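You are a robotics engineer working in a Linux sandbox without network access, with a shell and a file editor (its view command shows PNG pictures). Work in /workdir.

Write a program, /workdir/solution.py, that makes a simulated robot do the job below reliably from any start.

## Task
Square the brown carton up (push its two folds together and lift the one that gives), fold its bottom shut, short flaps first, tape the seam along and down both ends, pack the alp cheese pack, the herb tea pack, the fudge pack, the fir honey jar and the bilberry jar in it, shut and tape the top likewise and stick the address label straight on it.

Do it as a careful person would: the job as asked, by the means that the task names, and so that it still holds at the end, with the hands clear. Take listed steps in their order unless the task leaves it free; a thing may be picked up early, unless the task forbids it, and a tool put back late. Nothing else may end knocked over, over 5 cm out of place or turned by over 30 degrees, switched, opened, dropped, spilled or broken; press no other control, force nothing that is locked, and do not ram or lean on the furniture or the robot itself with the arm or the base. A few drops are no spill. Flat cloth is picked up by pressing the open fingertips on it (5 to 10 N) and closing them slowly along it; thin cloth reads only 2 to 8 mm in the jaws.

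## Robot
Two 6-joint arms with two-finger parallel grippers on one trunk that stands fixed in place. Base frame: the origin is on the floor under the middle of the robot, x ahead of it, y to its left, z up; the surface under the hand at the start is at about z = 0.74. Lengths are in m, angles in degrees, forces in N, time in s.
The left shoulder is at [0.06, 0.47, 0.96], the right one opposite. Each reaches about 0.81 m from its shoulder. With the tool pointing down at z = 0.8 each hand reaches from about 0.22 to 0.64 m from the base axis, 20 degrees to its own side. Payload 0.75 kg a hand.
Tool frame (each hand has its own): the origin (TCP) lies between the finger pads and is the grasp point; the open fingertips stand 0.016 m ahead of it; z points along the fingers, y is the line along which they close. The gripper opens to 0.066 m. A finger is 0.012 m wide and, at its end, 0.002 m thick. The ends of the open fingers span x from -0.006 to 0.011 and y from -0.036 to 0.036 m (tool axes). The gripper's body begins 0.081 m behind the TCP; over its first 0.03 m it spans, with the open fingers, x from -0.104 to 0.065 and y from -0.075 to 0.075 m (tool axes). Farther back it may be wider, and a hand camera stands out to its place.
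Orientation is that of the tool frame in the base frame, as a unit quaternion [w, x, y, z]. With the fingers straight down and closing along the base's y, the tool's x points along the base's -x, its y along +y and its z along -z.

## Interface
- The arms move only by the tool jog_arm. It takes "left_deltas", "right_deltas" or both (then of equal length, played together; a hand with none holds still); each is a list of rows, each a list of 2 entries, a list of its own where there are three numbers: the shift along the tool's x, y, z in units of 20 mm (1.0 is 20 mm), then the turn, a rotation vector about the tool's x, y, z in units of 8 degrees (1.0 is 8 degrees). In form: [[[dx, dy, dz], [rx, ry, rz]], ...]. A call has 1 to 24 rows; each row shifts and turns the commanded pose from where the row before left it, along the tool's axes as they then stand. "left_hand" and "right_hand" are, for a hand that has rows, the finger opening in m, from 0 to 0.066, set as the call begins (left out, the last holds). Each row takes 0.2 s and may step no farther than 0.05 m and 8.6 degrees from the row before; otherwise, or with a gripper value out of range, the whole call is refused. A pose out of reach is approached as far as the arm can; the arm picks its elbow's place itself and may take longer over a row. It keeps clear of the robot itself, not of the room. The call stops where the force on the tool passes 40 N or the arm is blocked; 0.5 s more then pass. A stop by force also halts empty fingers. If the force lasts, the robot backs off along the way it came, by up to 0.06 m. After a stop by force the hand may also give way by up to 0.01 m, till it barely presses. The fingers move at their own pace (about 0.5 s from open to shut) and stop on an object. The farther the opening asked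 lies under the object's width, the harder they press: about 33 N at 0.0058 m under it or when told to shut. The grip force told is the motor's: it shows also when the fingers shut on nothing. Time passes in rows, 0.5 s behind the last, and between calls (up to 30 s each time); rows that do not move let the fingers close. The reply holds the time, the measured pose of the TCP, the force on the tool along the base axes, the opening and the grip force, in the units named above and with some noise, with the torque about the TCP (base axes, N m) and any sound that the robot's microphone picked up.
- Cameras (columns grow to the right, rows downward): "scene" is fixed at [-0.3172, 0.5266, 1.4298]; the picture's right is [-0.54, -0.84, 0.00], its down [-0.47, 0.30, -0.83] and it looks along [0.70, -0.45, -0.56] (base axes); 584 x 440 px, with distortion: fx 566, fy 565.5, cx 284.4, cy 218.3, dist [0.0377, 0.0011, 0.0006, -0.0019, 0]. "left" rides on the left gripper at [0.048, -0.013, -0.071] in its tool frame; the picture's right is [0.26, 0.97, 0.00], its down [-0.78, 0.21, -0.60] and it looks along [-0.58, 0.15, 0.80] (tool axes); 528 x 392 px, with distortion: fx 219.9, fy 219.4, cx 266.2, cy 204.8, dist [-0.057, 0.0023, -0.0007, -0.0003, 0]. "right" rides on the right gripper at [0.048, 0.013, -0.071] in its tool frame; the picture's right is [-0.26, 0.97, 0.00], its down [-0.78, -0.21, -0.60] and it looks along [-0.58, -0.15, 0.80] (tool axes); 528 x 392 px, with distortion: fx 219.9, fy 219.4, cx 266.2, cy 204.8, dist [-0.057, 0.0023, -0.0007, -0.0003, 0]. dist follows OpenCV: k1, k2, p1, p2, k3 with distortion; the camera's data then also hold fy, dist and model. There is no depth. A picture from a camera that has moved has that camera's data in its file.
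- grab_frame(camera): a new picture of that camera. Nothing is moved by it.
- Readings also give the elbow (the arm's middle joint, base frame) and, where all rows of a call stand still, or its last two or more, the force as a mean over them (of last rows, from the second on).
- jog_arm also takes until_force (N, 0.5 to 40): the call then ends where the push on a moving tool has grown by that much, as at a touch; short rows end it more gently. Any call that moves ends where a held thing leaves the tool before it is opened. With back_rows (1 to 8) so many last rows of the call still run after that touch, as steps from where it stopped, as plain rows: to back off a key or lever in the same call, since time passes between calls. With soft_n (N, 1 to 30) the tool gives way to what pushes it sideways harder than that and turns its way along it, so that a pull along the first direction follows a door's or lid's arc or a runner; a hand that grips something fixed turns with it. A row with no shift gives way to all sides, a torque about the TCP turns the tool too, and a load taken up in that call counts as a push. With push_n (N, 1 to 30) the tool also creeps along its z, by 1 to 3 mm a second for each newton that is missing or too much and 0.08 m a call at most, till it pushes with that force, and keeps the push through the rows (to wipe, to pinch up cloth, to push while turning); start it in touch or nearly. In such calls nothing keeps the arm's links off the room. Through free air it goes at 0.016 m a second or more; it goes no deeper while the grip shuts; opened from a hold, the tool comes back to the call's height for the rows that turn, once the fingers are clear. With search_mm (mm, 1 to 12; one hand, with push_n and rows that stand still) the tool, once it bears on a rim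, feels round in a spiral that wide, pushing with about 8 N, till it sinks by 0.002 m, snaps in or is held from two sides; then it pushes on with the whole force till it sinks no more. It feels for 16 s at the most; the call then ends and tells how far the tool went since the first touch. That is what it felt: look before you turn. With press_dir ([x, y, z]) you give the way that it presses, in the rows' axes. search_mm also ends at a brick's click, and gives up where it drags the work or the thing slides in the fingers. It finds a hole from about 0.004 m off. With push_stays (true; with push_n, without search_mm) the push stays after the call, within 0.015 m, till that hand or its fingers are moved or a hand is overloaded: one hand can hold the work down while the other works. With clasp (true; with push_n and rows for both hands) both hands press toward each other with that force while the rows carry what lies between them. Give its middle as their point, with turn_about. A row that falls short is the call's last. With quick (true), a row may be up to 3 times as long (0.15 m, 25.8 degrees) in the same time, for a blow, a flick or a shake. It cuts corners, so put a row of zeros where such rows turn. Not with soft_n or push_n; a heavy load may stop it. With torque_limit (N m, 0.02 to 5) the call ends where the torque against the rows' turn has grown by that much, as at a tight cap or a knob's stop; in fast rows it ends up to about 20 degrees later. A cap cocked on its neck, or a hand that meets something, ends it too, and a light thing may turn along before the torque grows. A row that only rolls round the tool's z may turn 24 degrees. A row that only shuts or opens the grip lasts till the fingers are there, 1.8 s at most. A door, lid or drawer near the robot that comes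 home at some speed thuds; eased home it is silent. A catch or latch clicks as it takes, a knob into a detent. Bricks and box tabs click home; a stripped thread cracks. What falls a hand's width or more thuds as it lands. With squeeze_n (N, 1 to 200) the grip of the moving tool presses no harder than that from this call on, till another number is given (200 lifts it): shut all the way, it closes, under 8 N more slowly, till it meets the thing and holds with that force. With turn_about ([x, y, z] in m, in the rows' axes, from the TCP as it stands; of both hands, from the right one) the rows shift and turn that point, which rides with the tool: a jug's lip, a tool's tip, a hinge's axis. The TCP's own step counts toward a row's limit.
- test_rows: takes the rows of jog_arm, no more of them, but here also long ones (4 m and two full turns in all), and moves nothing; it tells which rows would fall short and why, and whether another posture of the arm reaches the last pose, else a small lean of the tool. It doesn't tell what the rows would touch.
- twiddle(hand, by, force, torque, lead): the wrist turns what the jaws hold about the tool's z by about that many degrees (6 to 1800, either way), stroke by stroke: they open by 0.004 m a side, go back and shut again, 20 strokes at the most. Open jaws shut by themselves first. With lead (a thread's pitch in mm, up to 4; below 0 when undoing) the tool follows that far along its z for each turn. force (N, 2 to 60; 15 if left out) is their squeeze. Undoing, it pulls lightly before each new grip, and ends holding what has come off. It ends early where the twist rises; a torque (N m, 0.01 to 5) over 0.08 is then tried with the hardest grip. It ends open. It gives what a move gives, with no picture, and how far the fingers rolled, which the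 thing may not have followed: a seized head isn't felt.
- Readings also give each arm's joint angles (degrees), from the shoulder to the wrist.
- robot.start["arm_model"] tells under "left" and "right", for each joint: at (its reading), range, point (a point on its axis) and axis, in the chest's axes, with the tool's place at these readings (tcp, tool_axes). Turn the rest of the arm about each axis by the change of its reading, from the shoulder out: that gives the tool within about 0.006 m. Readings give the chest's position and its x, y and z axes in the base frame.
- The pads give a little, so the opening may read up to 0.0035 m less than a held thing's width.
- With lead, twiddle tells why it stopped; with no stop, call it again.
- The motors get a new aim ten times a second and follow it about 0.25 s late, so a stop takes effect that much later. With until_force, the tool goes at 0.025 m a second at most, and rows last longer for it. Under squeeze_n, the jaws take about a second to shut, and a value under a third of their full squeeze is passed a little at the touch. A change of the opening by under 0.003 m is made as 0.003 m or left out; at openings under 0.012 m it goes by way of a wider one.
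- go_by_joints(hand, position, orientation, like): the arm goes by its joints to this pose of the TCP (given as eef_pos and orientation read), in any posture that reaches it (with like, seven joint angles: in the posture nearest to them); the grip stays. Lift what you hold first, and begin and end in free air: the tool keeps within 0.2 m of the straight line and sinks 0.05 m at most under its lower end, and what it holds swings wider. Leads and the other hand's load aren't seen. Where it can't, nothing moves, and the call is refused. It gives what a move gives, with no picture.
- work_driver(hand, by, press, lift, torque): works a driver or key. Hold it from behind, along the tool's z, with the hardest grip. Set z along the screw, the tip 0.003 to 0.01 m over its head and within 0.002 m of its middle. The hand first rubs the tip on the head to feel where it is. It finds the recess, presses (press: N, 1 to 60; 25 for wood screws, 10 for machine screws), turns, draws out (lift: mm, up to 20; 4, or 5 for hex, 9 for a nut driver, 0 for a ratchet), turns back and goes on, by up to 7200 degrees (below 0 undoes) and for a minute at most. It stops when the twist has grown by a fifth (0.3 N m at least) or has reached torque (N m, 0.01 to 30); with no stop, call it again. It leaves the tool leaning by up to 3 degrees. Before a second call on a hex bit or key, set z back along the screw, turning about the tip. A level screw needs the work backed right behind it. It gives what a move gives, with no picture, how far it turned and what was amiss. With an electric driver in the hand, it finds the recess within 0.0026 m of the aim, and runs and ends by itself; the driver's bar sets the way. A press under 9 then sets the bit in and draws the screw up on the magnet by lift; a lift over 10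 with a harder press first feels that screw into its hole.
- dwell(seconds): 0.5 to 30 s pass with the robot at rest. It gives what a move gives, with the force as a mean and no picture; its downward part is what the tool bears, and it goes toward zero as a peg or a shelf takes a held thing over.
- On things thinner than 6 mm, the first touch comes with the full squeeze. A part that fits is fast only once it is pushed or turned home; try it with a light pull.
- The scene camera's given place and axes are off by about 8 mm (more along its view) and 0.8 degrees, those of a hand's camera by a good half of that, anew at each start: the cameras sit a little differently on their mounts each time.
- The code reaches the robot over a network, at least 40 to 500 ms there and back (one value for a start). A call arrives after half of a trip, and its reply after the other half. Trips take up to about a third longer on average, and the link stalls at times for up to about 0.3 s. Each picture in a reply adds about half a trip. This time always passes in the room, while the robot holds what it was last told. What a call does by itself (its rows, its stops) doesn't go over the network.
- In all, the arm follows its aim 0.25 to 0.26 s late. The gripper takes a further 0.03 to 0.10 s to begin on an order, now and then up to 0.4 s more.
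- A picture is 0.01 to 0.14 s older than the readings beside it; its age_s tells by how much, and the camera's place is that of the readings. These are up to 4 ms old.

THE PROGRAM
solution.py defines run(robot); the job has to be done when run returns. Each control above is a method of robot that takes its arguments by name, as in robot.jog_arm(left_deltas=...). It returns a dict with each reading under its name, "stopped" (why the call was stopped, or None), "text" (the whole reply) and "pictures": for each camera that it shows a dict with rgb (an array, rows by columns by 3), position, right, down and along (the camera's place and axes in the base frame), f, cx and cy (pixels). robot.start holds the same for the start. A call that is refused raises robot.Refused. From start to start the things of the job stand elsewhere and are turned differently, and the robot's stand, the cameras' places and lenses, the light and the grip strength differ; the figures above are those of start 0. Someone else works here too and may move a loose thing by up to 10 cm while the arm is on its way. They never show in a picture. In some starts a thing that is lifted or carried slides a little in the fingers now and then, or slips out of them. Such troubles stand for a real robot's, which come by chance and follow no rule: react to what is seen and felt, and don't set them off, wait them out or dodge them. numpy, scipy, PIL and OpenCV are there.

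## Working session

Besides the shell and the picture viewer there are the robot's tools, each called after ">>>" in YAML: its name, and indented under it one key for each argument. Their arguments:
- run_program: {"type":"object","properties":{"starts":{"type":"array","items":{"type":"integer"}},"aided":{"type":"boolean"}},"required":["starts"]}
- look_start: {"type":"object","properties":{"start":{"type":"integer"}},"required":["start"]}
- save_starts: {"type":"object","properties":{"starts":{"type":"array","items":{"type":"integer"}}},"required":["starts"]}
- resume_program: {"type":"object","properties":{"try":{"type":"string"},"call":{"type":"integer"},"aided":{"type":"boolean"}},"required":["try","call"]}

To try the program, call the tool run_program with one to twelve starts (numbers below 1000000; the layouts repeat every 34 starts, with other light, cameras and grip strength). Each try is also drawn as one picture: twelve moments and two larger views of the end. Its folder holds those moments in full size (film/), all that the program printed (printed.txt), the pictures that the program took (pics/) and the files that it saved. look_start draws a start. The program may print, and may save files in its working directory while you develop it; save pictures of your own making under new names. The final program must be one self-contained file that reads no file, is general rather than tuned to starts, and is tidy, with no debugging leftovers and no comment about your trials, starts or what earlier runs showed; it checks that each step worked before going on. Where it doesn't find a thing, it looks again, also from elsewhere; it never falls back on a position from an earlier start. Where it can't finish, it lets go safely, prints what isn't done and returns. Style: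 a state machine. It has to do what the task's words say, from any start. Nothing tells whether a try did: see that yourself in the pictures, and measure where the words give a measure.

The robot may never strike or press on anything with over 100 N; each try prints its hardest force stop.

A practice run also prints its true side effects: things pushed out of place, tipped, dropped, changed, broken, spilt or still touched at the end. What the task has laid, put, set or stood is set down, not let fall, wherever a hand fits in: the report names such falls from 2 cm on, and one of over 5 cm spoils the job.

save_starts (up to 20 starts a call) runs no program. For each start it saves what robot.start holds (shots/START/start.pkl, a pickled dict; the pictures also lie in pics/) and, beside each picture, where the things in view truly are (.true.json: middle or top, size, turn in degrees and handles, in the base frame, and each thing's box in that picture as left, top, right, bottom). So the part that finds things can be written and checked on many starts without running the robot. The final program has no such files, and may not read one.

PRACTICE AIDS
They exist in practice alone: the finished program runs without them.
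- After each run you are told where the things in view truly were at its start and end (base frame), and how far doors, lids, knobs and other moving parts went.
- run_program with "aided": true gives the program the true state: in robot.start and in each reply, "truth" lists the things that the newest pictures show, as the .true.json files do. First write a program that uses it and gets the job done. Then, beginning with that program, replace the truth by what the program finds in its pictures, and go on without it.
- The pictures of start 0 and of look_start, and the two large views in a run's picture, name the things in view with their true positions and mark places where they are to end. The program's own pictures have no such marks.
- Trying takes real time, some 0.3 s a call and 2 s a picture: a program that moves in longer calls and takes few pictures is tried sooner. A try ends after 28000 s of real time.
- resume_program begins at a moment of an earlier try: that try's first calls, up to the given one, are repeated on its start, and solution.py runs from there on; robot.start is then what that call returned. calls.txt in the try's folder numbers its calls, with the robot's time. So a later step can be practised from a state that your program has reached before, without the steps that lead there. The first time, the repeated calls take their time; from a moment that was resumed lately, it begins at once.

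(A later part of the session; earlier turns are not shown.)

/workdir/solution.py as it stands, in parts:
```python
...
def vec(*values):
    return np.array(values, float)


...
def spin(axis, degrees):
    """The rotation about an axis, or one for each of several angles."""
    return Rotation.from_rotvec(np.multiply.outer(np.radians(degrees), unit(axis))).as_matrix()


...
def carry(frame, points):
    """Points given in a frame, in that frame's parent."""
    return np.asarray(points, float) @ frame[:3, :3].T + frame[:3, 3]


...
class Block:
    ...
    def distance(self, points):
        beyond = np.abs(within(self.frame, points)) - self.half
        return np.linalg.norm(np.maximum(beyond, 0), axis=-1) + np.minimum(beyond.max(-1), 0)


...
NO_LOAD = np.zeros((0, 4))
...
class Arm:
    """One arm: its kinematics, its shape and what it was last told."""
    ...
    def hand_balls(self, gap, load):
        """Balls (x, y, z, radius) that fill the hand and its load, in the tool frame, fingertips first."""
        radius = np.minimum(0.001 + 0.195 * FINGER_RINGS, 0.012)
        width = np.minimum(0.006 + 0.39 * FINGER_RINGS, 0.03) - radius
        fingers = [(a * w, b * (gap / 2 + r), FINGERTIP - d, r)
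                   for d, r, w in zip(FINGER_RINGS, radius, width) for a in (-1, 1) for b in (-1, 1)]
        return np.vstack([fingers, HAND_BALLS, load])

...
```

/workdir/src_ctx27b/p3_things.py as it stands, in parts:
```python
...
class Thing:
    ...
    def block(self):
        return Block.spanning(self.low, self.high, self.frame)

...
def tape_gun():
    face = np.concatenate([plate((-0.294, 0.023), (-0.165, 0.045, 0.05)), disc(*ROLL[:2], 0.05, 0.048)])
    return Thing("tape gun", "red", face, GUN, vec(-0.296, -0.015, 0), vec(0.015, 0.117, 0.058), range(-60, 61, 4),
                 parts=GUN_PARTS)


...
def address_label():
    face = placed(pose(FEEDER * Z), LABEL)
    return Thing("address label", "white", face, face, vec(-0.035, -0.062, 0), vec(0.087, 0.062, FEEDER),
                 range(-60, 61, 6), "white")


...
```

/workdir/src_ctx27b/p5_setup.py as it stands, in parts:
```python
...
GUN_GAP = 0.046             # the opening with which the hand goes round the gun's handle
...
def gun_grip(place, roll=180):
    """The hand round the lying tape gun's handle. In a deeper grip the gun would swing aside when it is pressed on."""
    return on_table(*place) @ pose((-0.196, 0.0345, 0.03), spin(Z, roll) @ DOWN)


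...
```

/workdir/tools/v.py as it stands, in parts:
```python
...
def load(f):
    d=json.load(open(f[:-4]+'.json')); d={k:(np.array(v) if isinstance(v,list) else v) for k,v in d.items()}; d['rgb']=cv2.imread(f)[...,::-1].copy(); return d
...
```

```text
truly, at the start (base frame, m): brown carton middle [0.328, 0.112, 0.742], turned -76.0 degrees; alp cheese pack middle [0.325, 0.362, 0.761], turned -92.0 degrees; brown carton inside top [0.28, 0.1, 0.828], turned -76.0 degrees; herb tea pack middle [0.451, 0.348, 0.762], turned -125.0 degrees; fudge pack middle [0.576, 0.248, 0.756], turned -133.0 degrees; fir honey jar middle [0.348, 0.476, 0.764], turned -121.0 degrees; bilberry jar middle [0.474, 0.474, 0.764], turned 60.0 degrees; address label middle [0.301, -0.423, 0.815], turned -79.0 degrees; brown carton back wall middle [0.369, -0.053, 0.752], turned to 178.0 degrees (shut 90.0, open 0.0); brown carton back top flap middle [0.465, -0.03, 0.752], turned to 0.0 degrees (shut 90.0, open 0.0); brown carton back bottom flap middle [0.273, -0.077, 0.752], turned to 0.0 degrees (shut 90.0, open 0.0); brown carton left wall middle [0.32, 0.146, 0.749], turned to 2.0 degrees (shut 90.0, open 0.0); brown carton front top flap middle [0.424, 0.135, 0.742], turned to 0.0 degrees (shut 90.0, open 0.0); brown carton front bottom flap middle [0.232, 0.088, 0.742], turned to 0.0 degrees (shut 90.0, open 0.0); brown carton left top flap middle [0.412, 0.168, 0.749], turned to 0.0 degrees (shut 90.0, open 0.0); brown carton left bottom flap middle [0.228, 0.123, 0.749], turned to 0.0 degrees (shut 90.0, open 0.0)
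truly, at the end (base frame, m): brown carton middle [0.393, 0.062, 0.797], turned -26.0 degrees; address label middle [0.34, -0.051, 0.855], turned -114.0 degrees; label feeder middle [0.327, -0.418, 0.777], turned -80.0 degrees; red tape gun middle [0.426, -0.242, 0.769], turned 0.0 degrees; brown carton back wall middle [0.321, -0.096, 0.797], turned to 91.3 degrees (shut 90.0, open 0.0); brown carton back top flap middle [0.34, -0.057, 0.853], turned to 90.2 degrees (shut 90.0, open 0.0); brown carton right top flap middle [0.428, -0.052, 0.849], turned to 89.9 degrees (shut 90.0, open 0.0); brown carton front top flap middle [0.375, 0.023, 0.853], turned to 90.2 degrees (shut 90.0, open 0.0); brown carton left top flap middle [0.287, 0.018, 0.849], turned to 89.9 degrees (shut 90.0, open 0.0); brown carton right wall middle [0.467, -0.07, 0.797], turned to 88.7 degrees (shut 90.0, open 0.0); brown carton left wall middle [0.247, 0.035, 0.797], turned to 88.7 degrees (shut 90.0, open 0.0)
truly, parts that move: brown carton back wall turns from 90 (shut) to 0 (open) degrees: 178 at the start, 45 to 178 on the way, 91.3 at the end; brown carton back top flap turns from 90 (shut) to 0 (open) degrees: 0 at the start, -84 to 90.3 on the way, 90.2 at the end; brown carton back bottom flap turns from 90 (shut) to 0 (open) degrees: 0 at the start, -2.5 to 90.4 on the way, 90 at the end; brown carton left wall turns from 90 (shut) to 0 (open) degrees: 2 at the start, 2 to 135 on the way, 88.7 at the end; brown carton front top flap turns from 90 (shut) to 0 (open) degrees: 0 at the start, -83.8 to 90.3 on the way, 90.2 at the end; brown carton front bottom flap turns from 90 (shut) to 0 (open) degrees: 0 at the start, 0 to 90.4 on the way, 90 at the end; brown carton left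 top flap turns from 90 (shut) to 0 (open) degrees: 0 at the start, -85.3 to 127 on the way, 89.9 at the end; brown carton left bottom flap turns from 90 (shut) to 0 (open) degrees: 0 at the start, 0 to 148.4 on the way, 89.7 at the end

start 227: the program ran to its end; ended at 395 s after 258 calls; force stops 4, the hardest at 56 N; side effects: none; picture: runs/113_start227/film.png
truly, at the start (base frame, m): brown carton middle [0.418, 0.085, 0.742], turned -90.0 degrees; alp cheese pack middle [0.294, 0.259, 0.761], turned 21.0 degrees; brown carton inside top [0.368, 0.085, 0.828], turned -90.0 degrees; herb tea pack middle [0.342, 0.406, 0.762], turned -75.0 degrees; fudge pack middle [0.574, 0.297, 0.756], turned -161.0 degrees; fir honey jar middle [0.504, 0.48, 0.764], turned 170.0 degrees; bilberry jar middle [0.458, 0.356, 0.764], turned 95.0 degrees; address label middle [0.393, -0.45, 0.815], turned -90.0 degrees; brown carton back bottom flap middle [0.319, -0.085, 0.752], turned to 0.0 degrees (shut 90.0, open 0.0); brown carton front bottom flap middle [0.319, 0.085, 0.742], turned to 0.0 degrees (shut 90.0, open 0.0); brown carton back wall middle [0.418, -0.085, 0.752], turned to 178.0 degrees (shut 90.0, open 0.0); brown carton left bottom flap middle [0.323, 0.12, 0.749], turned to 0.0 degrees (shut 90.0, open 0.0); brown carton left wall middle [0.418, 0.12, 0.749], turned to 2.0 degrees (shut 90.0, open 0.0); brown carton right bottom flap middle [0.323, -0.12, 0.745], turned to -0.0 degrees (shut 90.0, open 0.0); brown carton right wall middle [0.418, -0.12, 0.745], turned to 2.0 degrees (shut 90.0, open 0.0); brown carton back top flap middle [0.517, -0.085, 0.752], turned to 0.0 degrees (shut 90.0, open 0.0)
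truly, at the end (base frame, m): brown carton middle [0.316, -0.125, 0.881], turned -24.0 degrees; alp cheese pack middle [0.294, 0.259, 0.761], turned 21.0 degrees; herb tea pack middle [0.342, 0.406, 0.762], turned -75.0 degrees; fudge pack middle [0.574, 0.297, 0.756], turned -161.0 degrees; fir honey jar middle [0.504, 0.48, 0.764], turned 170.0 degrees; bilberry jar middle [0.458, 0.356, 0.764], turned 95.0 degrees; address label middle [0.393, -0.45, 0.815], turned -90.0 degrees; label feeder middle [0.419, -0.45, 0.777], turned -90.0 degrees; brown carton front bottom flap middle [0.33, -0.095, 0.965], turned to 49.8 degrees (shut 90.0, open 0.0); red tape gun middle [0.456, -0.35, 0.769], turned 3.0 degrees; brown carton right bottom flap middle [0.423, -0.078, 0.934], turned to 88.8 degrees (shut 90.0, open 0.0); brown carton right wall middle [0.462, -0.095, 0.881], turned to 90.4 degrees (shut 90.0, open 0.0); brown carton front top flap middle [0.316, -0.124, 0.783], turned to 1.5 degrees (shut 90.0, open 0.0); brown carton back wall middle [0.386, 0.034, 0.881], turned to 89.6 degrees (shut 90.0, open 0.0); brown carton back bottom flap middle [0.372, 0.004, 0.965], turned to 49.9 degrees (shut 90.0, open 0.0); brown carton left bottom flap middle [0.279, -0.013, 0.935], turned to 87.7 degrees (shut 90.0, open 0.0)
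truly, parts that move: brown carton back bottom flap turns from 90 (shut) to 0 (open) degrees: 0 at the start, -2.5 to 90.4 on the way, 49.9 at the end; brown carton front bottom flap turns from 90 (shut) to 0 (open) degrees: 0 at the start, 0 to 90.4 on the way, 49.8 at the end; brown carton back wall turns from 90 (shut) to 0 (open) degrees: 178 at the start, 45 to 178 on the way, 89.6 at the end; brown carton left bottom flap turns from 90 (shut) to 0 (open) degrees: 0 at the start, 0 to 148.1 on the way, 87.7 at the end; brown carton left wall turns from 90 (shut) to 0 (open) degrees: 2 at the start, 2 to 135 on the way, 90.4 at the end; brown carton right bottom flap turns from 90 (shut) to 0 (open) degrees: -0 at the start, -0 to 147.6 on the way, 88.8 at the end; brown carton right wall turns from 90 (shut) to 0 (open) degrees: 2 at the start, 2 to 90.7 on the way, 90.4 at the end; brown carton back top flap turns from 90 (shut) to 0 (open) degrees: 0 at the start, -0.3 to 1.9 on the way, 0.5 at the end
While trying to take up the tape gun: the arm stopped: stopped in row 13 (right hand): the held thing left the tool; the commanded pose is now the measured one.
While trying to take up the tape gun: the arm stopped: stopped in row 5 (right hand): the force on the tool passed its limit at 48 N (the readings are from after the stop); the commanded pose is now the measured one.
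While trying to take up the tape gun: the arm stopped: stopped in row 5 (right hand): the force on the tool passed its limit at 40 N (the readings are from after the stop); the commanded pose is now the measured one.
While trying to take up the tape gun: the arm stopped: stopped in row 5 (right hand): the force on the tool passed its limit at 56 N (the readings are from after the stop); the commanded pose is now the measured one.
While trying to take up the tape gun: the arm stopped: stopped in row 5 (right hand): the force on the tool passed its limit at 40 N (the readings are from after the stop); the commanded pose is now the measured one.
Giving up at the carton's bottom, with 0 of 5 goods packed. Not done: take up the tape gun, and all that follows it.

start 228: the program ran to its end; ended at 1590 s after 827 calls; force stops 0; side effects: none; picture: runs/113_start228/film.png
truly, at the start (base frame, m): brown carton middle [0.397, 0.053, 0.742], turned -74.0 degrees; alp cheese pack middle [0.286, 0.268, 0.761], turned 174.0 degrees; brown carton inside top [0.349, 0.04, 0.828], turned -74.0 degrees; herb tea pack middle [0.49, 0.284, 0.762], turned -89.0 degrees; fudge pack middle [0.408, 0.405, 0.756], turned -82.0 degrees; fir honey jar middle [0.309, 0.402, 0.764], turned -22.0 degrees; bilberry jar middle [0.502, 0.414, 0.764], turned -35.0 degrees; address label middle [0.485, -0.485, 0.815], turned -88.0 degrees; brown carton front bottom flap middle [0.302, 0.027, 0.742], turned to 0.0 degrees (shut 90.0, open 0.0); brown carton left bottom flap middle [0.296, 0.061, 0.749], turned to 0.0 degrees (shut 90.0, open 0.0); brown carton left wall middle [0.387, 0.087, 0.749], turned to 2.0 degrees (shut 90.0, open 0.0); brown carton back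 bottom flap middle [0.348, -0.137, 0.752], turned to 0.0 degrees (shut 90.0, open 0.0); brown carton back wall middle [0.443, -0.11, 0.752], turned to 178.0 degrees (shut 90.0, open 0.0); brown carton left top flap middle [0.479, 0.113, 0.749], turned to 0.0 degrees (shut 90.0, open 0.0); brown carton front top flap middle [0.492, 0.08, 0.742], turned to 0.0 degrees (shut 90.0, open 0.0); brown carton back top flap middle [0.538, -0.083, 0.752], turned to 0.0 degrees (shut 90.0, open 0.0)
truly, at the end (base frame, m): brown carton middle [0.399, 0.053, 0.797], turned -27.0 degrees; address label middle [0.341, -0.061, 0.855], turned 63.0 degrees; label feeder middle [0.511, -0.484, 0.777], turned -89.0 degrees; red tape gun middle [0.499, -0.282, 0.769], turned -1.0 degrees; brown carton back wall middle [0.323, -0.103, 0.797], turned to 91.1 degrees (shut 90.0, open 0.0); brown carton back top flap middle [0.343, -0.065, 0.853], turned to 90.2 degrees (shut 90.0, open 0.0); brown carton right top flap middle [0.431, -0.061, 0.849], turned to 89.9 degrees (shut 90.0, open 0.0); brown carton front top flap middle [0.379, 0.015, 0.853], turned to 90.2 degrees (shut 90.0, open 0.0); brown carton right wall middle [0.47, -0.08, 0.797], turned to 88.9 degrees (shut 90.0, open 0.0); brown carton left top flap middle [0.291, 0.011, 0.849], turned to 89.9 degrees (shut 90.0, open 0.0); brown carton left wall middle [0.252, 0.03, 0.797], turned to 88.9 degrees (shut 90.0, open 0.0); brown carton back bottom flap middle [0.343, -0.065, 0.742], turned to 90.0 degrees (shut 90.0, open 0.0)
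truly, parts that move: brown carton front bottom flap turns from 90 (shut) to 0 (open) degrees: 0 at the start, -1.5 to 90.3 on the way, 90 at the end; brown carton left bottom flap turns from 90 (shut) to 0 (open) degrees: 0 at the start, 0 to 139.1 on the way, 89.7 at the end; brown carton left wall turns from 90 (shut) to 0 (open) degrees: 2 at the start, 2 to 135 on the way, 88.9 at the end; brown carton back bottom flap turns from 90 (shut) to 0 (open) degrees: 0 at the start, -2.5 to 90.3 on the way, 90 at the end; brown carton back wall turns from 90 (shut) to 0 (open) degrees: 178 at the start, 45 to 178 on the way, 91.1 at the end; brown carton left top flap turns from 90 (shut) to 0 (open) degrees: 0 at the start, -87 to 127.1 on the way, 89.9 at the end; brown carton front top flap turns from 90 (shut) to 0 (open) degrees: 0 at the start, -82 to 90.3 on the way, 90.2 at the end; brown carton back top flap turns from 90 (shut) to 0 (open) degrees: 0 at the start, -86.8 to 90.3 on the way, 90.2 at the end
While trying to take up the goods: the fudge pack has been moved.
While trying to pack the goods: the arm stopped: stopped in row 14 (left hand): the held thing left the tool; the commanded pose is now the measured one.
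While trying to take up the goods: the arm stopped: stopped in row 8 (left hand): the held thing left the tool; the commanded pose is now the measured one.

start 229: the program ran to its end; ended at 1436 s after 684 calls; force stops 0; side effects: none; picture: runs/113_start229/film.png
truly, at the start (base frame, m): brown carton middle [0.439, 0.139, 0.742], turned -94.0 degrees; alp cheese pack middle [0.292, 0.405, 0.761], turned -165.0 degrees; brown carton inside top [0.39, 0.142, 0.828], turned -94.0 degrees; herb tea pack middle [0.345, 0.486, 0.762], turned -6.0 degrees; fudge pack middle [0.453, 0.552, 0.756], turned -63.0 degrees; fir honey jar middle [0.568, 0.396, 0.764], turned 117.0 degrees; bilberry jar middle [0.547, 0.307, 0.764], turned 28.0 degrees; address label middle [0.393, -0.4, 0.815], turned -90.0 degrees; brown carton back bottom flap middle [0.33, -0.024, 0.752], turned to 0.0 degrees (shut 90.0, open 0.0); brown carton front bottom flap middle [0.341, 0.145, 0.742], turned to 0.0 degrees (shut 90.0, open 0.0); brown carton back wall middle [0.428, -0.031, 0.752], turned to 178.0 degrees (shut 90.0, open 0.0); brown carton left bottom flap middle [0.347, 0.18, 0.749], turned to 0.0 degrees (shut 90.0, open 0.0); brown carton left wall middle [0.441, 0.174, 0.749], turned to 2.0 degrees (shut 90.0, open 0.0); brown carton back top flap middle [0.527, -0.037, 0.752], turned to 0.0 degrees (shut 90.0, open 0.0); brown carton front top flap middle [0.538, 0.133, 0.742], turned to 0.0 degrees (shut 90.0, open 0.0); brown carton left top flap middle [0.536, 0.168, 0.749], turned to 0.0 degrees (shut 90.0, open 0.0)
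truly, at the end (base frame, m): brown carton middle [0.395, 0.071, 0.797], turned -26.0 degrees; address label middle [0.339, -0.041, 0.855], turned 64.0 degrees; label feeder middle [0.419, -0.4, 0.777], turned -90.0 degrees; red tape gun middle [0.443, -0.24, 0.769], turned 5.0 degrees; brown carton back wall middle [0.319, -0.085, 0.797], turned to 90.8 degrees (shut 90.0, open 0.0); brown carton back top flap middle [0.338, -0.047, 0.853], turned to 90.2 degrees (shut 90.0, open 0.0); brown carton front top flap middle [0.375, 0.032, 0.853], turned to 90.2 degrees (shut 90.0, open 0.0); brown carton left top flap middle [0.287, 0.028, 0.849], turned to 90.0 degrees (shut 90.0, open 0.0); brown carton right top flap middle [0.427, -0.043, 0.849], turned to 90.0 degrees (shut 90.0, open 0.0); brown carton left wall middle [0.248, 0.047, 0.797], turned to 89.2 degrees (shut 90.0, open 0.0); brown carton right wall middle [0.466, -0.061, 0.797], turned to 89.2 degrees (shut 90.0, open 0.0)
truly, parts that move: brown carton back bottom flap turns from 90 (shut) to 0 (open) degrees: 0 at the start, -2.5 to 90.3 on the way, 90 at the end; brown carton front bottom flap turns from 90 (shut) to 0 (open) degrees: 0 at the start, 0 to 90.3 on the way, 90 at the end; brown carton back wall turns from 90 (shut) to 0 (open) degrees: 178 at the start, 45 to 178 on the way, 90.8 at the end; brown carton left bottom flap turns from 90 (shut) to 0 (open) degrees: 0 at the start, 0 to 147.1 on the way, 89.7 at the end; brown carton left wall turns from 90 (shut) to 0 (open) degrees: 2 at the start, 2 to 135 on the way, 89.2 at the end; brown carton back top flap turns from 90 (shut) to 0 (open) degrees: 0 at the start, -84.2 to 90.3 on the way, 90.2 at the end; brown carton front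 top flap turns from 90 (shut) to 0 (open) degrees: 0 at the start, -84.2 to 90.3 on the way, 90.2 at the end; brown carton left top flap turns from 90 (shut) to 0 (open) degrees: 0 at the start, -87.5 to 127 on the way, 90 at the end

start 230: the program ran to its end; ended at 1263 s after 752 calls; force stops 0; side effects: none; picture: runs/113_start230/film.png
truly, at the start (base frame, m): brown carton middle [0.44, 0.028, 0.742], turned -87.0 degrees; alp cheese pack middle [0.337, 0.386, 0.761], turned 1.0 degrees; brown carton inside top [0.39, 0.026, 0.828], turned -87.0 degrees; herb tea pack middle [0.452, 0.402, 0.762], turned -158.0 degrees; fudge pack middle [0.454, 0.253, 0.756], turned 106.0 degrees; fir honey jar middle [0.558, 0.224, 0.764], turned 50.0 degrees; bilberry jar middle [0.329, 0.291, 0.764], turned -17.0 degrees; address label middle [0.396, -0.58, 0.815], turned -114.0 degrees; brown carton back bottom flap middle [0.349, -0.146, 0.752], turned to 0.0 degrees (shut 90.0, open 0.0); brown carton front bottom flap middle [0.341, 0.024, 0.742], turned to 0.0 degrees (shut 90.0, open 0.0); brown carton left bottom flap middle [0.344, 0.059, 0.749], turned to 0.0 degrees (shut 90.0, open 0.0); brown carton back wall middle [0.447, -0.141, 0.752], turned to 178.0 degrees (shut 90.0, open 0.0); brown carton left wall middle [0.438, 0.063, 0.749], turned to 2.0 degrees (shut 90.0, open 0.0); brown carton back top flap middle [0.546, -0.137, 0.752], turned to 0.0 degrees (shut 90.0, open 0.0); brown carton front top flap middle [0.539, 0.033, 0.742], turned to 0.0 degrees (shut 90.0, open 0.0); brown carton left top flap middle [0.533, 0.068, 0.749], turned to 0.0 degrees (shut 90.0, open 0.0)
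truly, at the end (base frame, m): brown carton middle [0.401, 0.058, 0.797], turned -22.0 degrees; address label middle [0.356, -0.062, 0.855], turned 67.0 degrees; red tape gun middle [0.472, -0.375, 0.769], turned -4.0 degrees; label feeder middle [0.419, -0.59, 0.777], turned -114.0 degrees; brown carton back wall middle [0.337, -0.103, 0.797], turned to 90.0 degrees (shut 90.0, open 0.0); brown carton back top flap middle [0.353, -0.063, 0.853], turned to 90.2 degrees (shut 90.0, open 0.0); brown carton front top flap middle [0.385, 0.018, 0.853], turned to 90.2 degrees (shut 90.0, open 0.0); brown carton right wall middle [0.482, -0.068, 0.797], turned to 90.0 degrees (shut 90.0, open 0.0); brown carton left top flap middle [0.296, 0.007, 0.849], turned to 89.9 degrees (shut 90.0, open 0.0); brown carton back bottom flap middle [0.353, -0.063, 0.742], turned to 90.0 degrees (shut 90.0, open 0.0)
truly, parts that move: brown carton back bottom flap turns from 90 (shut) to 0 (open) degrees: 0 at the start, -2.5 to 90.4 on the way, 90 at the end; brown carton front bottom flap turns from 90 (shut) to 0 (open) degrees: 0 at the start, -1.5 to 90.4 on the way, 90 at the end; brown carton left bottom flap turns from 90 (shut) to 0 (open) degrees: 0 at the start, 0 to 147.8 on the way, 89.7 at the end; brown carton back wall turns from 90 (shut) to 0 (open) degrees: 178 at the start, 45 to 178 on the way, 90 at the end; brown carton left wall turns from 90 (shut) to 0 (open) degrees: 2 at the start, 2 to 135 on the way, 90 at the end; brown carton back top flap turns from 90 (shut) to 0 (open) degrees: 0 at the start, -84.4 to 90.3 on the way, 90.2 at the end; brown carton front top flap turns from 90 (shut) to 0 (open) degrees: 0 at the start, -83.3 to 90.3 on the way,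 90.2 at the end; brown carton left top flap turns from 90 (shut) to 0 (open) degrees: 0 at the start, -89 to 127 on the way, 89.9 at the end
While trying to square the carton up: the folds do not give.

start 231: the program ran to its end; ended at 1283 s after 743 calls; force stops 0; side effects: none; picture: runs/113_start231/film.png
truly, at the start (base frame, m): brown carton middle [0.332, -0.044, 0.742], turned -83.0 degrees; alp cheese pack middle [0.235, 0.16, 0.761], turned -179.0 degrees; brown carton inside top [0.283, -0.05, 0.829], turned -83.0 degrees; herb tea pack middle [0.353, 0.177, 0.762], turned -159.0 degrees; fudge pack middle [0.541, 0.236, 0.756], turned 147.0 degrees; fir honey jar middle [0.492, 0.341, 0.764], turned -28.0 degrees; bilberry jar middle [0.247, 0.318, 0.764], turned 175.0 degrees; address label middle [0.319, -0.553, 0.815], turned -94.0 degrees; brown carton back wall middle [0.353, -0.212, 0.752], turned to 178.0 degrees (shut 90.0, open 0.0); brown carton back top flap middle [0.451, -0.2, 0.752], turned to 0.0 degrees (shut 90.0, open 0.0); brown carton back bottom flap middle [0.255, -0.225, 0.752], turned to 0.0 degrees (shut 90.0, open 0.0); brown carton front top flap middle [0.43, -0.032, 0.742], turned to 0.0 degrees (shut 90.0, open 0.0); brown carton left wall middle [0.328, -0.009, 0.749], turned to 2.0 degrees (shut 90.0, open 0.0); brown carton left top flap middle [0.422, 0.003, 0.749], turned to 0.0 degrees (shut 90.0, open 0.0); brown carton front bottom flap middle [0.234, -0.056, 0.742], turned to 0.0 degrees (shut 90.0, open 0.0); brown carton left bottom flap middle [0.234, -0.021, 0.749], turned to 0.0 degrees (shut 90.0, open 0.0)
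truly, at the end (base frame, m): brown carton middle [0.396, 0.049, 0.797], turned -27.0 degrees; address label middle [0.34, -0.063, 0.855], turned 61.0 degrees; red tape gun middle [0.373, -0.393, 0.769], turned -2.0 degrees; label feeder middle [0.345, -0.555, 0.777], turned -94.0 degrees; brown carton back top flap middle [0.338, -0.068, 0.853], turned to 90.2 degrees (shut 90.0, open 0.0); brown carton back wall middle [0.319, -0.106, 0.797], turned to 90.8 degrees (shut 90.0, open 0.0); brown carton right top flap middle [0.427, -0.065, 0.849], turned to 89.9 degrees (shut 90.0, open 0.0); brown carton right wall middle [0.466, -0.084, 0.797], turned to 89.2 degrees (shut 90.0, open 0.0); brown carton front top flap middle [0.376, 0.011, 0.853], turned to 90.2 degrees (shut 90.0, open 0.0); brown carton left top flap middle [0.288, 0.008, 0.849], turned to 89.9 degrees (shut 90.0, open 0.0); brown carton left wall middle [0.249, 0.027, 0.797], turned to 89.2 degrees (shut 90.0, open 0.0)
truly, parts that move: brown carton back wall turns from 90 (shut) to 0 (open) degrees: 178 at the start, 45 to 178 on the way, 90.8 at the end; brown carton back top flap turns from 90 (shut) to 0 (open) degrees: 0 at the start, -84.7 to 90.3 on the way, 90.2 at the end; brown carton back bottom flap turns from 90 (shut) to 0 (open) degrees: 0 at the start, -2.5 to 90.3 on the way, 90 at the end; brown carton front top flap turns from 90 (shut) to 0 (open) degrees: 0 at the start, -80.2 to 90.3 on the way, 90.2 at the end; brown carton left wall turns from 90 (shut) to 0 (open) degrees: 2 at the start, 2 to 135 on the way, 89.2 at the end; brown carton left top flap turns from 90 (shut) to 0 (open) degrees: 0 at the start, -89.4 to 127 on the way, 89.9 at the end; brown carton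 front bottom flap turns from 90 (shut) to 0 (open) degrees: 0 at the start, -1.5 to 90.3 on the way, 90 at the end; brown carton left bottom flap turns from 90 (shut) to 0 (open) degrees: 0 at the start, 0 to 139.4 on the way, 89.7 at the end

start 232: the program ran to its end; ended at 1373 s after 736 calls; force stops 0; side effects: none; picture: runs/113_start232/film.png
truly, at the start (base frame, m): brown carton middle [0.319, 0.145, 0.742], turned -77.0 degrees; alp cheese pack middle [0.241, 0.441, 0.761], turned -57.0 degrees; brown carton inside top [0.271, 0.134, 0.828], turned -77.0 degrees; herb tea pack middle [0.343, 0.351, 0.762], turned 94.0 degrees; fudge pack middle [0.527, 0.327, 0.756], turned -37.0 degrees; fir honey jar middle [0.378, 0.475, 0.764], turned 175.0 degrees; bilberry jar middle [0.47, 0.528, 0.764], turned 154.0 degrees; address label middle [0.358, -0.372, 0.815], turned -88.0 degrees; brown carton back wall middle [0.357, -0.02, 0.752], turned to 178.0 degrees (shut 90.0, open 0.0); brown carton back top flap middle [0.453, 0.002, 0.752], turned to 0.0 degrees (shut 90.0, open 0.0); brown carton back bottom flap middle [0.261, -0.042, 0.752], turned to 0.0 degrees (shut 90.0, open 0.0); brown carton left wall middle [0.311, 0.18, 0.749], turned to 2.0 degrees (shut 90.0, open 0.0); brown carton front top flap middle [0.415, 0.167, 0.742], turned to 0.0 degrees (shut 90.0, open 0.0); brown carton front bottom flap middle [0.223, 0.123, 0.742], turned to 0.0 degrees (shut 90.0, open 0.0); red tape gun middle [0.433, -0.194, 0.769], turned 12.0 degrees; brown carton left top flap middle [0.404, 0.201, 0.749], turned to 0.0 degrees (shut 90.0, open 0.0)
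truly, at the end (base frame, m): brown carton middle [0.388, 0.083, 0.797], turned -23.0 degrees; address label middle [0.339, -0.035, 0.855], turned 66.0 degrees; label feeder middle [0.384, -0.371, 0.777], turned -88.0 degrees; red tape gun middle [0.446, -0.214, 0.769], turned 9.0 degrees; brown carton front top flap middle [0.372, 0.044, 0.853], turned to 90.2 degrees (shut 90.0, open 0.0); brown carton back wall middle [0.321, -0.077, 0.797], turned to 90.3 degrees (shut 90.0, open 0.0); brown carton back top flap middle [0.338, -0.037, 0.853], turned to 90.2 degrees (shut 90.0, open 0.0); brown carton left top flap middle [0.282, 0.034, 0.849], turned to 90.0 degrees (shut 90.0, open 0.0); brown carton left wall middle [0.243, 0.051, 0.797], turned to 89.7 degrees (shut 90.0, open 0.0); brown carton right top flap middle [0.427, -0.028, 0.849], turned to 90.0 degrees (shut 90.0, open 0.0)
truly, parts that move: brown carton back wall turns from 90 (shut) to 0 (open) degrees: 178 at the start, 45 to 178 on the way, 90.3 at the end; brown carton back top flap turns from 90 (shut) to 0 (open) degrees: 0 at the start, -84.4 to 90.3 on the way, 90.2 at the end; brown carton back bottom flap turns from 90 (shut) to 0 (open) degrees: 0 at the start, -2.5 to 90.4 on the way, 90 at the end; brown carton left wall turns from 90 (shut) to 0 (open) degrees: 2 at the start, 2 to 135 on the way, 89.7 at the end; brown carton front top flap turns from 90 (shut) to 0 (open) degrees: 0 at the start, -84 to 90.3 on the way, 90.2 at the end; brown carton front bottom flap turns from 90 (shut) to 0 (open) degrees: 0 at the start, 0 to 90.4 on the way, 90 at the end; brown carton left top flap turns from 90 (shut) to 0 (open) degrees: 0 at the start, -86 to 127 on the way, 90 at the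 end; brown carton left bottom flap turns from 90 (shut) to 0 (open) degrees: 0 at the start, 0 to 145.2 on the way, 89.7 at the end
While trying to take up the goods: the alp cheese pack has been moved.

start 233: the program ran to its end; ended at 1344 s after 746 calls; force stops 0; side effects: none; picture: runs/113_start233/film.png
truly, at the start (base frame, m): brown carton middle [0.468, -0.015, 0.742], turned -90.0 degrees; alp cheese pack middle [0.37, 0.239, 0.761], turned 99.0 degrees; brown carton inside top [0.418, -0.015, 0.828], turned -90.0 degrees; herb tea pack middle [0.453, 0.2, 0.762], turned -87.0 degrees; fudge pack middle [0.569, 0.336, 0.756], turned -73.0 degrees; fir honey jar middle [0.422, 0.397, 0.764], turned -142.0 degrees; bilberry jar middle [0.623, 0.208, 0.764], turned -100.0 degrees; address label middle [0.443, -0.55, 0.815], turned -90.0 degrees; brown carton front bottom flap middle [0.369, -0.015, 0.742], turned to 0.0 degrees (shut 90.0, open 0.0); brown carton left bottom flap middle [0.373, 0.02, 0.749], turned to 0.0 degrees (shut 90.0, open 0.0); brown carton back bottom flap middle [0.369, -0.185, 0.752], turned to 0.0 degrees (shut 90.0, open 0.0); brown carton right bottom flap middle [0.373, -0.22, 0.745], turned to -0.0 degrees (shut 90.0, open 0.0); brown carton left wall middle [0.468, 0.02, 0.749], turned to 2.0 degrees (shut 90.0, open 0.0); brown carton back wall middle [0.468, -0.185, 0.752], turned to 178.0 degrees (shut 90.0, open 0.0); brown carton right wall middle [0.468, -0.22, 0.745], turned to 2.0 degrees (shut 90.0, open 0.0); brown carton left top flap middle [0.563, 0.02, 0.749], turned to 0.0 degrees (shut 90.0, open 0.0)
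truly, at the end (base frame, m): brown carton middle [0.399, 0.053, 0.797], turned -26.0 degrees; address label middle [0.345, -0.061, 0.855], turned 63.0 degrees; red tape gun middle [0.502, -0.39, 0.769], turned -7.0 degrees; label feeder middle [0.469, -0.55, 0.777], turned -90.0 degrees; brown carton back top flap middle [0.343, -0.065, 0.853], turned to 90.2 degrees (shut 90.0, open 0.0); brown carton back wall middle [0.324, -0.104, 0.797], turned to 90.7 degrees (shut 90.0, open 0.0); brown carton right top flap middle [0.432, -0.061, 0.849], turned to 89.9 degrees (shut 90.0, open 0.0); brown carton right wall middle [0.471, -0.08, 0.797], turned to 89.3 degrees (shut 90.0, open 0.0); brown carton front top flap middle [0.38, 0.014, 0.853], turned to 90.2 degrees (shut 90.0, open 0.0); brown carton left top flap middle [0.291, 0.009, 0.849], turned to 89.9 degrees (shut 90.0, open 0.0); brown carton back bottom flap middle [0.343, -0.065, 0.742], turned to 90.0 degrees (shut 90.0, open 0.0)
truly, parts that move: brown carton front bottom flap turns from 90 (shut) to 0 (open) degrees: 0 at the start, 0 to 90.3 on the way, 90 at the end; brown carton left bottom flap turns from 90 (shut) to 0 (open) degrees: 0 at the start, 0 to 146.4 on the way, 89.7 at the end; brown carton back bottom flap turns from 90 (shut) to 0 (open) degrees: 0 at the start, -2.5 to 90.3 on the way, 90 at the end; brown carton right bottom flap turns from 90 (shut) to 0 (open) degrees: -0 at the start, -0 to 141.6 on the way, 89.7 at the end; brown carton left wall turns from 90 (shut) to 0 (open) degrees: 2 at the start, 2 to 135 on the way, 89.3 at the end; brown carton back wall turns from 90 (shut) to 0 (open) degrees: 178 at the start, 45 to 178 on the way, 90.7 at the end; brown carton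 right wall turns from 90 (shut) to 0 (open) degrees: 2 at the start, 2 to 135 on the way, 89.3 at the end; brown carton left top flap turns from 90 (shut) to 0 (open) degrees: 0 at the start, -85.3 to 125.6 on the way, 89.9 at the end
While trying to take up the tape gun: the arm stopped: stopped in row 5 (right hand): the held thing left the tool; the commanded pose is now the measured one.

start 234: the program ran to its end; ended at 1450 s after 724 calls; force stops 0; side effects: none; picture: runs/113_start234/film.png
truly, at the start (base frame, m): brown carton middle [0.368, 0.035, 0.742], turned -90.0 degrees; alp cheese pack middle [0.235, 0.228, 0.761], turned -38.0 degrees; brown carton inside top [0.318, 0.035, 0.828], turned -90.0 degrees; herb tea pack middle [0.355, 0.232, 0.762], turned 34.0 degrees; fudge pack middle [0.521, 0.301, 0.756], turned 38.0 degrees; fir honey jar middle [0.318, 0.436, 0.764], turned -114.0 degrees; bilberry jar middle [0.416, 0.421, 0.764], turned 85.0 degrees; address label middle [0.343, -0.5, 0.815], turned -90.0 degrees; brown carton left wall middle [0.368, 0.07, 0.749], turned to 2.0 degrees (shut 90.0, open 0.0); brown carton back wall middle [0.368, -0.135, 0.752], turned to 178.0 degrees (shut 90.0, open 0.0); brown carton front bottom flap middle [0.269, 0.035, 0.742], turned to 0.0 degrees (shut 90.0, open 0.0); brown carton left bottom flap middle [0.273, 0.07, 0.749], turned to 0.0 degrees (shut 90.0, open 0.0); brown carton back bottom flap middle [0.269, -0.135, 0.752], turned to 0.0 degrees (shut 90.0, open 0.0); brown carton front top flap middle [0.467, 0.035, 0.742], turned to 0.0 degrees (shut 90.0, open 0.0); brown carton left top flap middle [0.463, 0.07, 0.749], turned to 0.0 degrees (shut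 90.0, open 0.0); brown carton back top flap middle [0.467, -0.135, 0.752], turned to 0.0 degrees (shut 90.0, open 0.0)
truly, at the end (base frame, m): brown carton middle [0.403, 0.051, 0.797], turned -26.0 degrees; address label middle [0.35, -0.065, 0.855], turned 63.0 degrees; label feeder middle [0.369, -0.5, 0.777], turned -90.0 degrees; red tape gun middle [0.393, -0.342, 0.769], turned 4.0 degrees; brown carton back wall middle [0.33, -0.107, 0.797], turned to 91.3 degrees (shut 90.0, open 0.0); brown carton back top flap middle [0.349, -0.068, 0.853], turned to 90.2 degrees (shut 90.0, open 0.0); brown carton right top flap middle [0.437, -0.063, 0.849], turned to 90.0 degrees (shut 90.0, open 0.0); brown carton right wall middle [0.476, -0.081, 0.797], turned to 88.7 degrees (shut 90.0, open 0.0); brown carton front top flap middle [0.384, 0.012, 0.853], turned to 90.2 degrees (shut 90.0, open 0.0); brown carton left top flap middle [0.296, 0.007, 0.849], turned to 90.0 degrees (shut 90.0, open 0.0); brown carton back bottom flap middle [0.349, -0.068, 0.742], turned to 90.0 degrees (shut 90.0, open 0.0); brown carton left wall middle [0.257, 0.025, 0.797], turned to 88.7 degrees (shut 90.0, open 0.0)
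truly, parts that move: brown carton left wall turns from 90 (shut) to 0 (open) degrees: 2 at the start, 2 to 135 on the way, 88.7 at the end; brown carton back wall turns from 90 (shut) to 0 (open) degrees: 178 at the start, 45 to 178 on the way, 91.3 at the end; brown carton front bottom flap turns from 90 (shut) to 0 (open) degrees: 0 at the start, 0 to 90.5 on the way, 90 at the end; brown carton left bottom flap turns from 90 (shut) to 0 (open) degrees: 0 at the start, 0 to 147.7 on the way, 89.8 at the end; brown carton back bottom flap turns from 90 (shut) to 0 (open) degrees: 0 at the start, -2.6 to 90.5 on the way, 90 at the end; brown carton front top flap turns from 90 (shut) to 0 (open) degrees: 0 at the start, -84.7 to 90.3 on the way, 90.2 at the end; brown carton left top flap turns from 90 (shut) to 0 (open) degrees: 0 at the start, -85.1 to 127 on the way, 90 at the end; brown carton back top flap turns from 90 (shut) to 0 (open) degrees: 0 at the start, -85.3 to 90.3 on the way, 90.2 at the end
```

View /workdir/runs/113_start227/film.png

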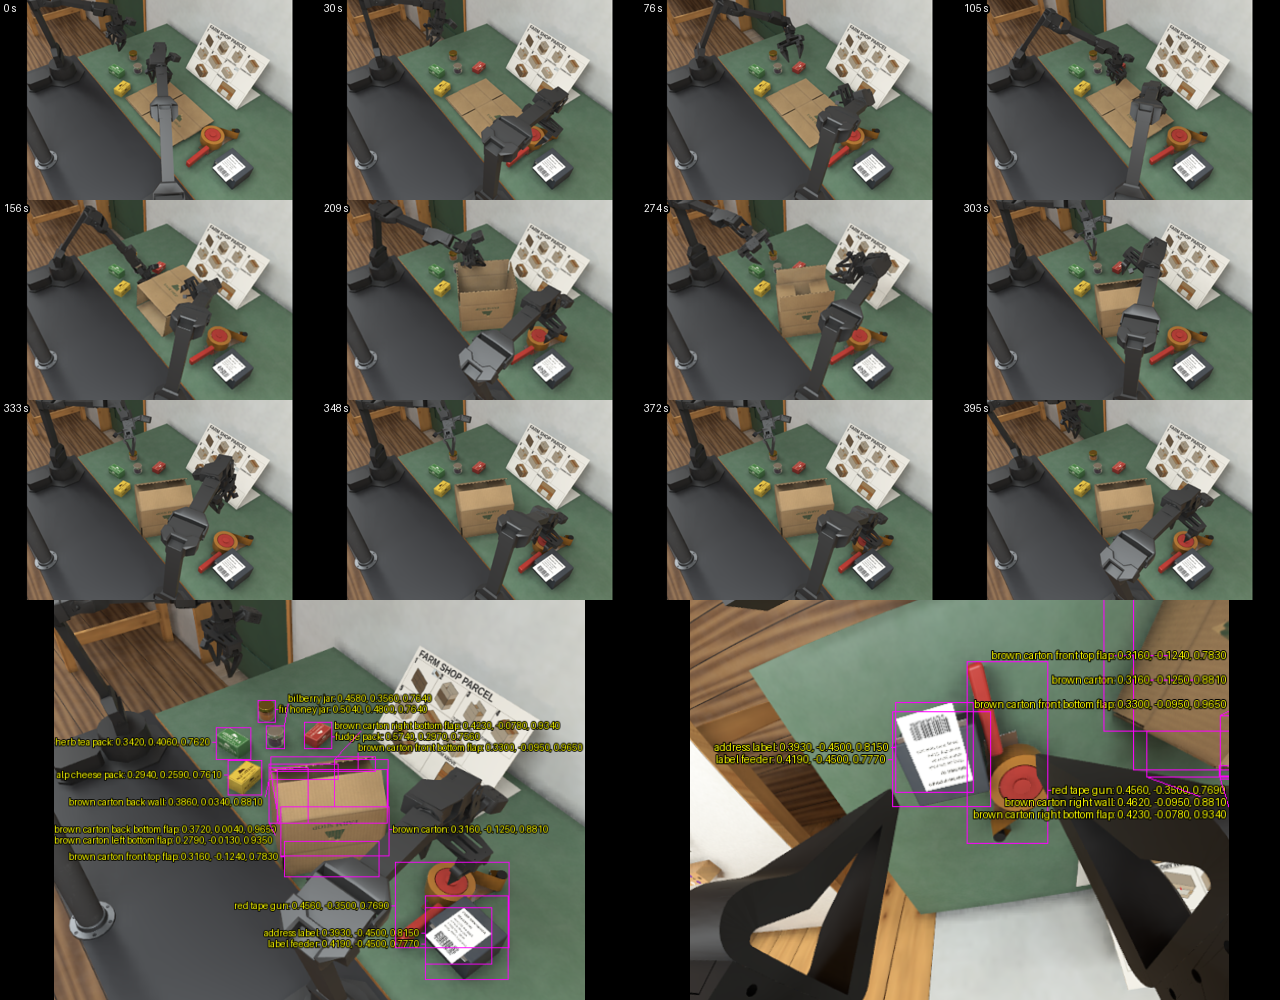

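```bash
cd /workdir; sed -n 108,131p src/p5_setup.py; sed -n 213,263p src/p5_setup.py; sed -n '/^def tape_gun/,/^def address/p' src/p3_things.py; grep -n -A14 "^GUN = \|^GUN_" src/p3_things.py | head -50; ls runs/113_start227/pics | grep png | sort -n | tail -42 | tr '\n' ' '
```

```text
def gun_room(gun):
    """The room that the lying tape gun takes up, with that of the hand that takes it."""
    return gun.blocks + [Block.spanning((-0.225, -0.044, 0), (-0.125, 0.113, 0.2), gun.frame)]


def gun_grip(place, roll=180):
    """The hand round the lying tape gun's handle. In a deeper grip the gun would swing aside when it is pressed on."""
    return on_table(*place) @ pose((-0.196, 0.0345, 0.03), spin(Z, roll) @ DOWN)


def gun_in_hand(droop=GUN_DROOP, shift=(0, 0, 0)):
    grip = np.linalg.inv(on_table(0, 0, 0)) @ gun_grip((0, 0, 0))
    return pose(vec(0.002, 0, 0.006) + shift, spin(Y, -droop)) @ np.linalg.inv(grip)


def roller_at(along, up, tilt):
    """The gun's frame in the carton's, with its roller over the seam, up above the top, and its handle tilted ahead."""
    return pose((along, 0, TOP + up), spin(Y, tilt) @ np.column_stack([-Z, -X, Y])) @ pose(-ROLLER)


def wrist_flex(tilt):
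    """How far the roller runs beside where the motors tell, as the loaded wrist gives."""
    return np.interp(tilt, (0, 50, 58, 63), (0.001, 0.003, 0.005, 0.011))

    def in_reach(self, gun):
        """Whether the wrist turns far enough to take the tape gun as it is held for taping."""
        q, margin = self.right.joints(gun_grip(gun.place))
        return margin > 3 and q[5] < 0

    def cramped(self, gun):
        """A cost that grows as the hand that takes the tape gun comes close to the label feeder."""
        balls = self.right.hand_balls(GUN_GAP, NO_LOAD)
        clear = self.label.block.distance(carry(gun_grip(gun.place), balls[:, :3])) - balls[:, 3]
        return 2 * max(1 - clear.min() / 0.012, 0) ** 2

    def homes(self):
        """The tape gun at places close enough to where it belongs, each with a cost."""
        others = self.blocks(self.gun, carton=False)
        for move in vec(*itertools.product((0, 0.014), (0, -0.012, -0.024, 0.012), range(-24, 25, 4))):
            gun = self.gun_home.moved(move)
            if room(carry(gun.frame, [0.015 * X, ROLL + 0.055 * Y]) * (1, 1, 0) + TABLE * Z, others) > 0.01 or not move.any():
                yield gun, 0.4 * np.sum((move / (0.024, 0.024, 24)) ** 2) + self.cramped(gun)

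    def find_gun(self):
        """Looks at the tape gun. Where somebody else has moved it, its home moves along."""
        last = self.gun.centre
        self.find_thing(self.gun, self.right, 0.26)
        moved = self.gun.centre - last
        if np.linalg.norm(moved) > 0.035 and not self.gun.slipped:
            self.gun_home = self.gun_home.moved(moved)
        self.gun.slipped = False

    def shift_gun(self, place):
        if (place != self.gun.place).any():
            self.take_gun(0)
            self.body.move({self.right: gun_grip(place, 0)}, step=0.008, turn=2.5)
            self.gun.place = place
            self.leave_gun()

    def take_gun(self, roll):
        gun = self.gun
        self.approach({self.right: gun_grip(gun.place, roll)}, {self.right: GUN_GAP}, {self.right: 0.09 * Z},
                      lambda: self.confirm_thing(gun))
        self.body.grip(self.right, 0, squeeze_n=200)
        if not self.holds_gun():
            raise Trouble("the tape gun's handle is not in the hand")

    def holds_gun(self):
        return 0.013 < self.body.opening(self.right) < 0.027

    def leave_gun(self):
        self.body.grip(self.right, GUN_GAP)
        self.body.move({self.right: shifted(self.right.target, 0.09 * Z)})
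        self.find_thing(self.gun, self.right, 0.26)

def tape_gun():
    face = np.concatenate([plate((-0.294, 0.023), (-0.165, 0.045, 0.05)), disc(*ROLL[:2], 0.05, 0.048)])
    return Thing("tape gun", "red", face, GUN, vec(-0.296, -0.015, 0), vec(0.015, 0.117, 0.058), range(-60, 61, 4),
                 parts=GUN_PARTS)


# The label's frame has x along the label, from its free end toward the feeder's back.
FEEDER = 0.075
LABEL = plate((-0.057, -0.038), (0.057, 0.038, 0))


def address_label():
239:GUN = np.concatenate([
240-    cuboid((-0.294, 0.0235, 0.012), (-0.165, 0.0445, 0.046)),
241-    placed(pose(ROLL), cylinder(0.0545, 0.004, 0.054)), placed(pose(ROLL), disc(0, 0, 0.004, 0.0545)),
242-    placed(pose(ROLLER), cylinder(ROLLER_RADIUS, -0.026, 0.027)), disc(*ROLLER[:2], 0.002, ROLLER_RADIUS),
243-    [((-0.06, 0.075, 0.005), (0.043, -0.08, 0), (0, 0, 0.048)),                 # the tape on its way to the roller
244-     ((-0.186, 0.075, 0.002), (0.106, 0, 0), (0, -0.058, 0)),                   # the side plate
245-     ((-0.003, 0.01, 0.002), (-0.077, 0.065, 0), (-0.1, 0, 0)),
246-     ((-0.186, 0.017, 0.002), (0.18, -0.02, 0), (0, 0.013, 0))]])
247:GUN_PARTS = (((-0.296, 0.022, 0), (-0.165, 0.047, 0.047)), ((-0.167, 0.01, 0), (-0.057, 0.095, 0.058)),
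248-             ((-0.146, 0.005, 0), (-0.078, 0.116, 0.058)), ((-0.08, -0.015, 0), (0.015, 0.045, 0.058)))
249-
250-
251-def tape_gun():
252-    face = np.concatenate([plate((-0.294, 0.023), (-0.165, 0.045, 0.05)), disc(*ROLL[:2], 0.05, 0.048)])
253-    return Thing("tape gun", "red", face, GUN, vec(-0.296, -0.015, 0), vec(0.015, 0.117, 0.058), range(-60, 61, 4),
254-                 parts=GUN_PARTS)
255-
256-
257-# The label's frame has x along the label, from its free end toward the feeder's back.
258-FEEDER = 0.075
259-LABEL = plate((-0.057, -0.038), (0.057, 0.038, 0))
260-
261-
191_right.png 192_scene.png 194_left.png 195_right.png 196_scene.png 204_left.png 205_right.png 206_scene.png 208_left.png 209_right.png 210_scene.png 212_right.png 213_scene.png 216_left.png 217_right.png 218_scene.png 227_right.png 228_scene.png 230_right.png 231_scene.png 233_right.png 234_scene.png 236_right.png 237_scene.png 239_left.png 240_right.png 241_scene.png 248_right.png 249_scene.png 251_left.png 252_right.png 253_scene.png 260_right.png 261_scene.png 263_left.png 264_right.png 265_scene.png 272_right.png 273_scene.png 275_left.png 276_right.png 277_scene.png 
```

```bash
cd /workdir; grep -n "GUN_GAP =\|^ROLL\|^ROLLS" src/*.py; sed -n '/^def address_label/,/^def table_top/p' src/p3_things.py; sed -n 177,212p src/p5_setup.py; sed -n 290,312p src/p5_setup.py; grep -n "find_gun\|cramped" src/p*.py; python3 - <<'E'
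import json,glob
exec(open('/workdir/solution.py').read())
R=Arm('right'); gun,lab=tape_gun(),address_label()
def room_(g,l):
    gun.place=vec(*(vec(g[0],g[1],0)-spin(Z,g[2])@vec(-0.141,0.051,0))[:2],g[2]); lab.place=vec(l[0],l[1],l[2]+90)
    b=R.hand_balls(GUN_GAP,NO_LOAD); return round(1000*(lab.block.distance(carry(gun_grip(gun.place),b[:,:3]))-b[:,3]).min())
print('227',room_((0.456,-0.35,3),(0.393,-0.45,-90)))
out=[]
for s in range(34):
    T={}
    for f in glob.glob(f'/workdir/shots/{s}/pics/*.true.json'):
        d=json.load(open(f)); d=d if isinstance(d,list) else d.get('things',d)
        for t in d: T[t['name']]=t
    if 'red tape gun' in T and 'address label' in T:
        g,l=T['red tape gun'],T['address label']; out.append((s,room_((*g['centre'][:2],g['yaw']),(*l['centre'][:2],l['yaw']))))
print(out)
E
```

```text
src/p3_things.py:238:ROLL, ROLLER, ROLLER_RADIUS = vec(-0.112, 0.061, 0), vec(-0.006, 0.001, 0.029), 0.012
src/p5_setup.py:10:ROLLS = (0, 180)
src/p5_setup.py:15:GUN_GAP = 0.046             # the opening with which the hand goes round the gun's handle
def address_label():
    face = placed(pose(FEEDER * Z), LABEL)
    return Thing("address label", "white", face, face, vec(-0.035, -0.062, 0), vec(0.087, 0.062, FEEDER),
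                 range(-60, 61, 6), "white")


def near(point, radius):
    """The cells of the grid round a point."""
    return np.linalg.norm(GRID[..., :2] - point[:2], axis=-1) < radius


def table_top(views):
    def gun_place(self, hindrance=lambda gun: 0):
        """The nearest place for the tape gun at which it can be taken for taping and is not much in the way, and its cost."""
        others, (frames, costs) = self.blocks(self.gun), self.work_places()
        outlines, turning = footprints(frames), vec((max(0.37, self.edge + 0.08), -0.01, TABLE + 0.005))
        moves = vec(*itertools.product(np.arange(-8, 9, 2) / 100, np.arange(-8, 9) / 100, range(-40, 41, 8)))
        best, least = self.gun.place, np.inf
        for move in sorted(moves, key=effort):
            if effort(move) > least:
                break
            gun = self.gun.moved(move)
            foot = placed(gun.frame, GUN)[:, 0] * (1, 1, 0) + (TABLE + 0.005) * Z
            if not self.in_reach(gun) or move.any() and (
                    room(np.vstack([foot, carry(gun.frame, [0.015 * X])]), others) < 0.012
                    or foot[:, 0].min() < max(PLATE + 0.01, self.edge - 0.03)):
                continue
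            cost = effort(move) + 25 * max(0.16 - room(turning, gun.blocks), 0) + self.cramped(gun)
            if cost < least:
                cost += hindrance(gun) + 2 * np.min(costs + crowding(outlines, gun_room(gun)))
            if cost < least:
                best, least = gun.place, cost
        return best, least

    def hindrance(self, place):
        """What it costs to square the carton at a place beside the tape gun, as a function of the latter."""
        others = self.blocks(self.gun, carton=False)
        free = self.squaring_cost(self.right, place, others)
        touching = min(room(flat_outline(self.flat), self.gun.blocks), 0) - 0.002

        def cost(gun):
            wanted = 0.01 if self.carton or (gun.place != self.gun.place).any() else touching
            if room(flat_outline(place), gun.blocks) < wanted or np.isinf(free):
                return np.inf
            return self.squaring_cost(self.right, place, gun.blocks + others) - free

        return cost

    def make_room(self):
        """Shifts the tape gun and the flat carton where they would be in the way of squaring."""
        self.gun_home = self.gun_home or self.gun.moved(np.zeros(3))
        self.find_gun()
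        self.find_lying()
        if self.carton and self.carton.shear > RAISED:
            return "true_up"
        for thing in self.goods:
            if np.all(np.abs(within(on_table(*self.flat), thing.frame[:3, 3])[:2]) < (STANDING + 0.015, FOLD + 0.015)):
                with suppress(Trouble):
                    self.find_thing(thing, self.left)       # the carton must have pushed it aside
        for movable in [self.gun], []:
            place = self.squaring_place(*movable)
            aside, cost = self.gun_place(self.hindrance(place))
            say('room', place - self.flat, aside - self.gun.place, round(cost, 2))
            if np.isfinite(cost):
                break
        self.shift_gun(aside)
        for _ in range(2):
            if np.any(np.abs(place - self.flat) > (0.009, 0.009, 4)):
                self.drag_flat(place)
                self.find_lying()

src/p5_setup.py:192:            cost = effort(move) + 25 * max(0.16 - room(turning, gun.blocks), 0) + self.cramped(gun)
src/p5_setup.py:218:    def cramped(self, gun):
src/p5_setup.py:230:                yield gun, 0.4 * np.sum((move / (0.024, 0.024, 24)) ** 2) + self.cramped(gun)
src/p5_setup.py:232:    def find_gun(self):
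src/p5_setup.py:293:        self.find_gun()
src/p6_shut.py:200:            self.find_gun()
src/p7_pack.py:137:            self.find_gun()
227 -22
[(7, 47), (8, 56), (14, 26), (18, 34), (20, 61), (25, 26), (32, 26)]
```

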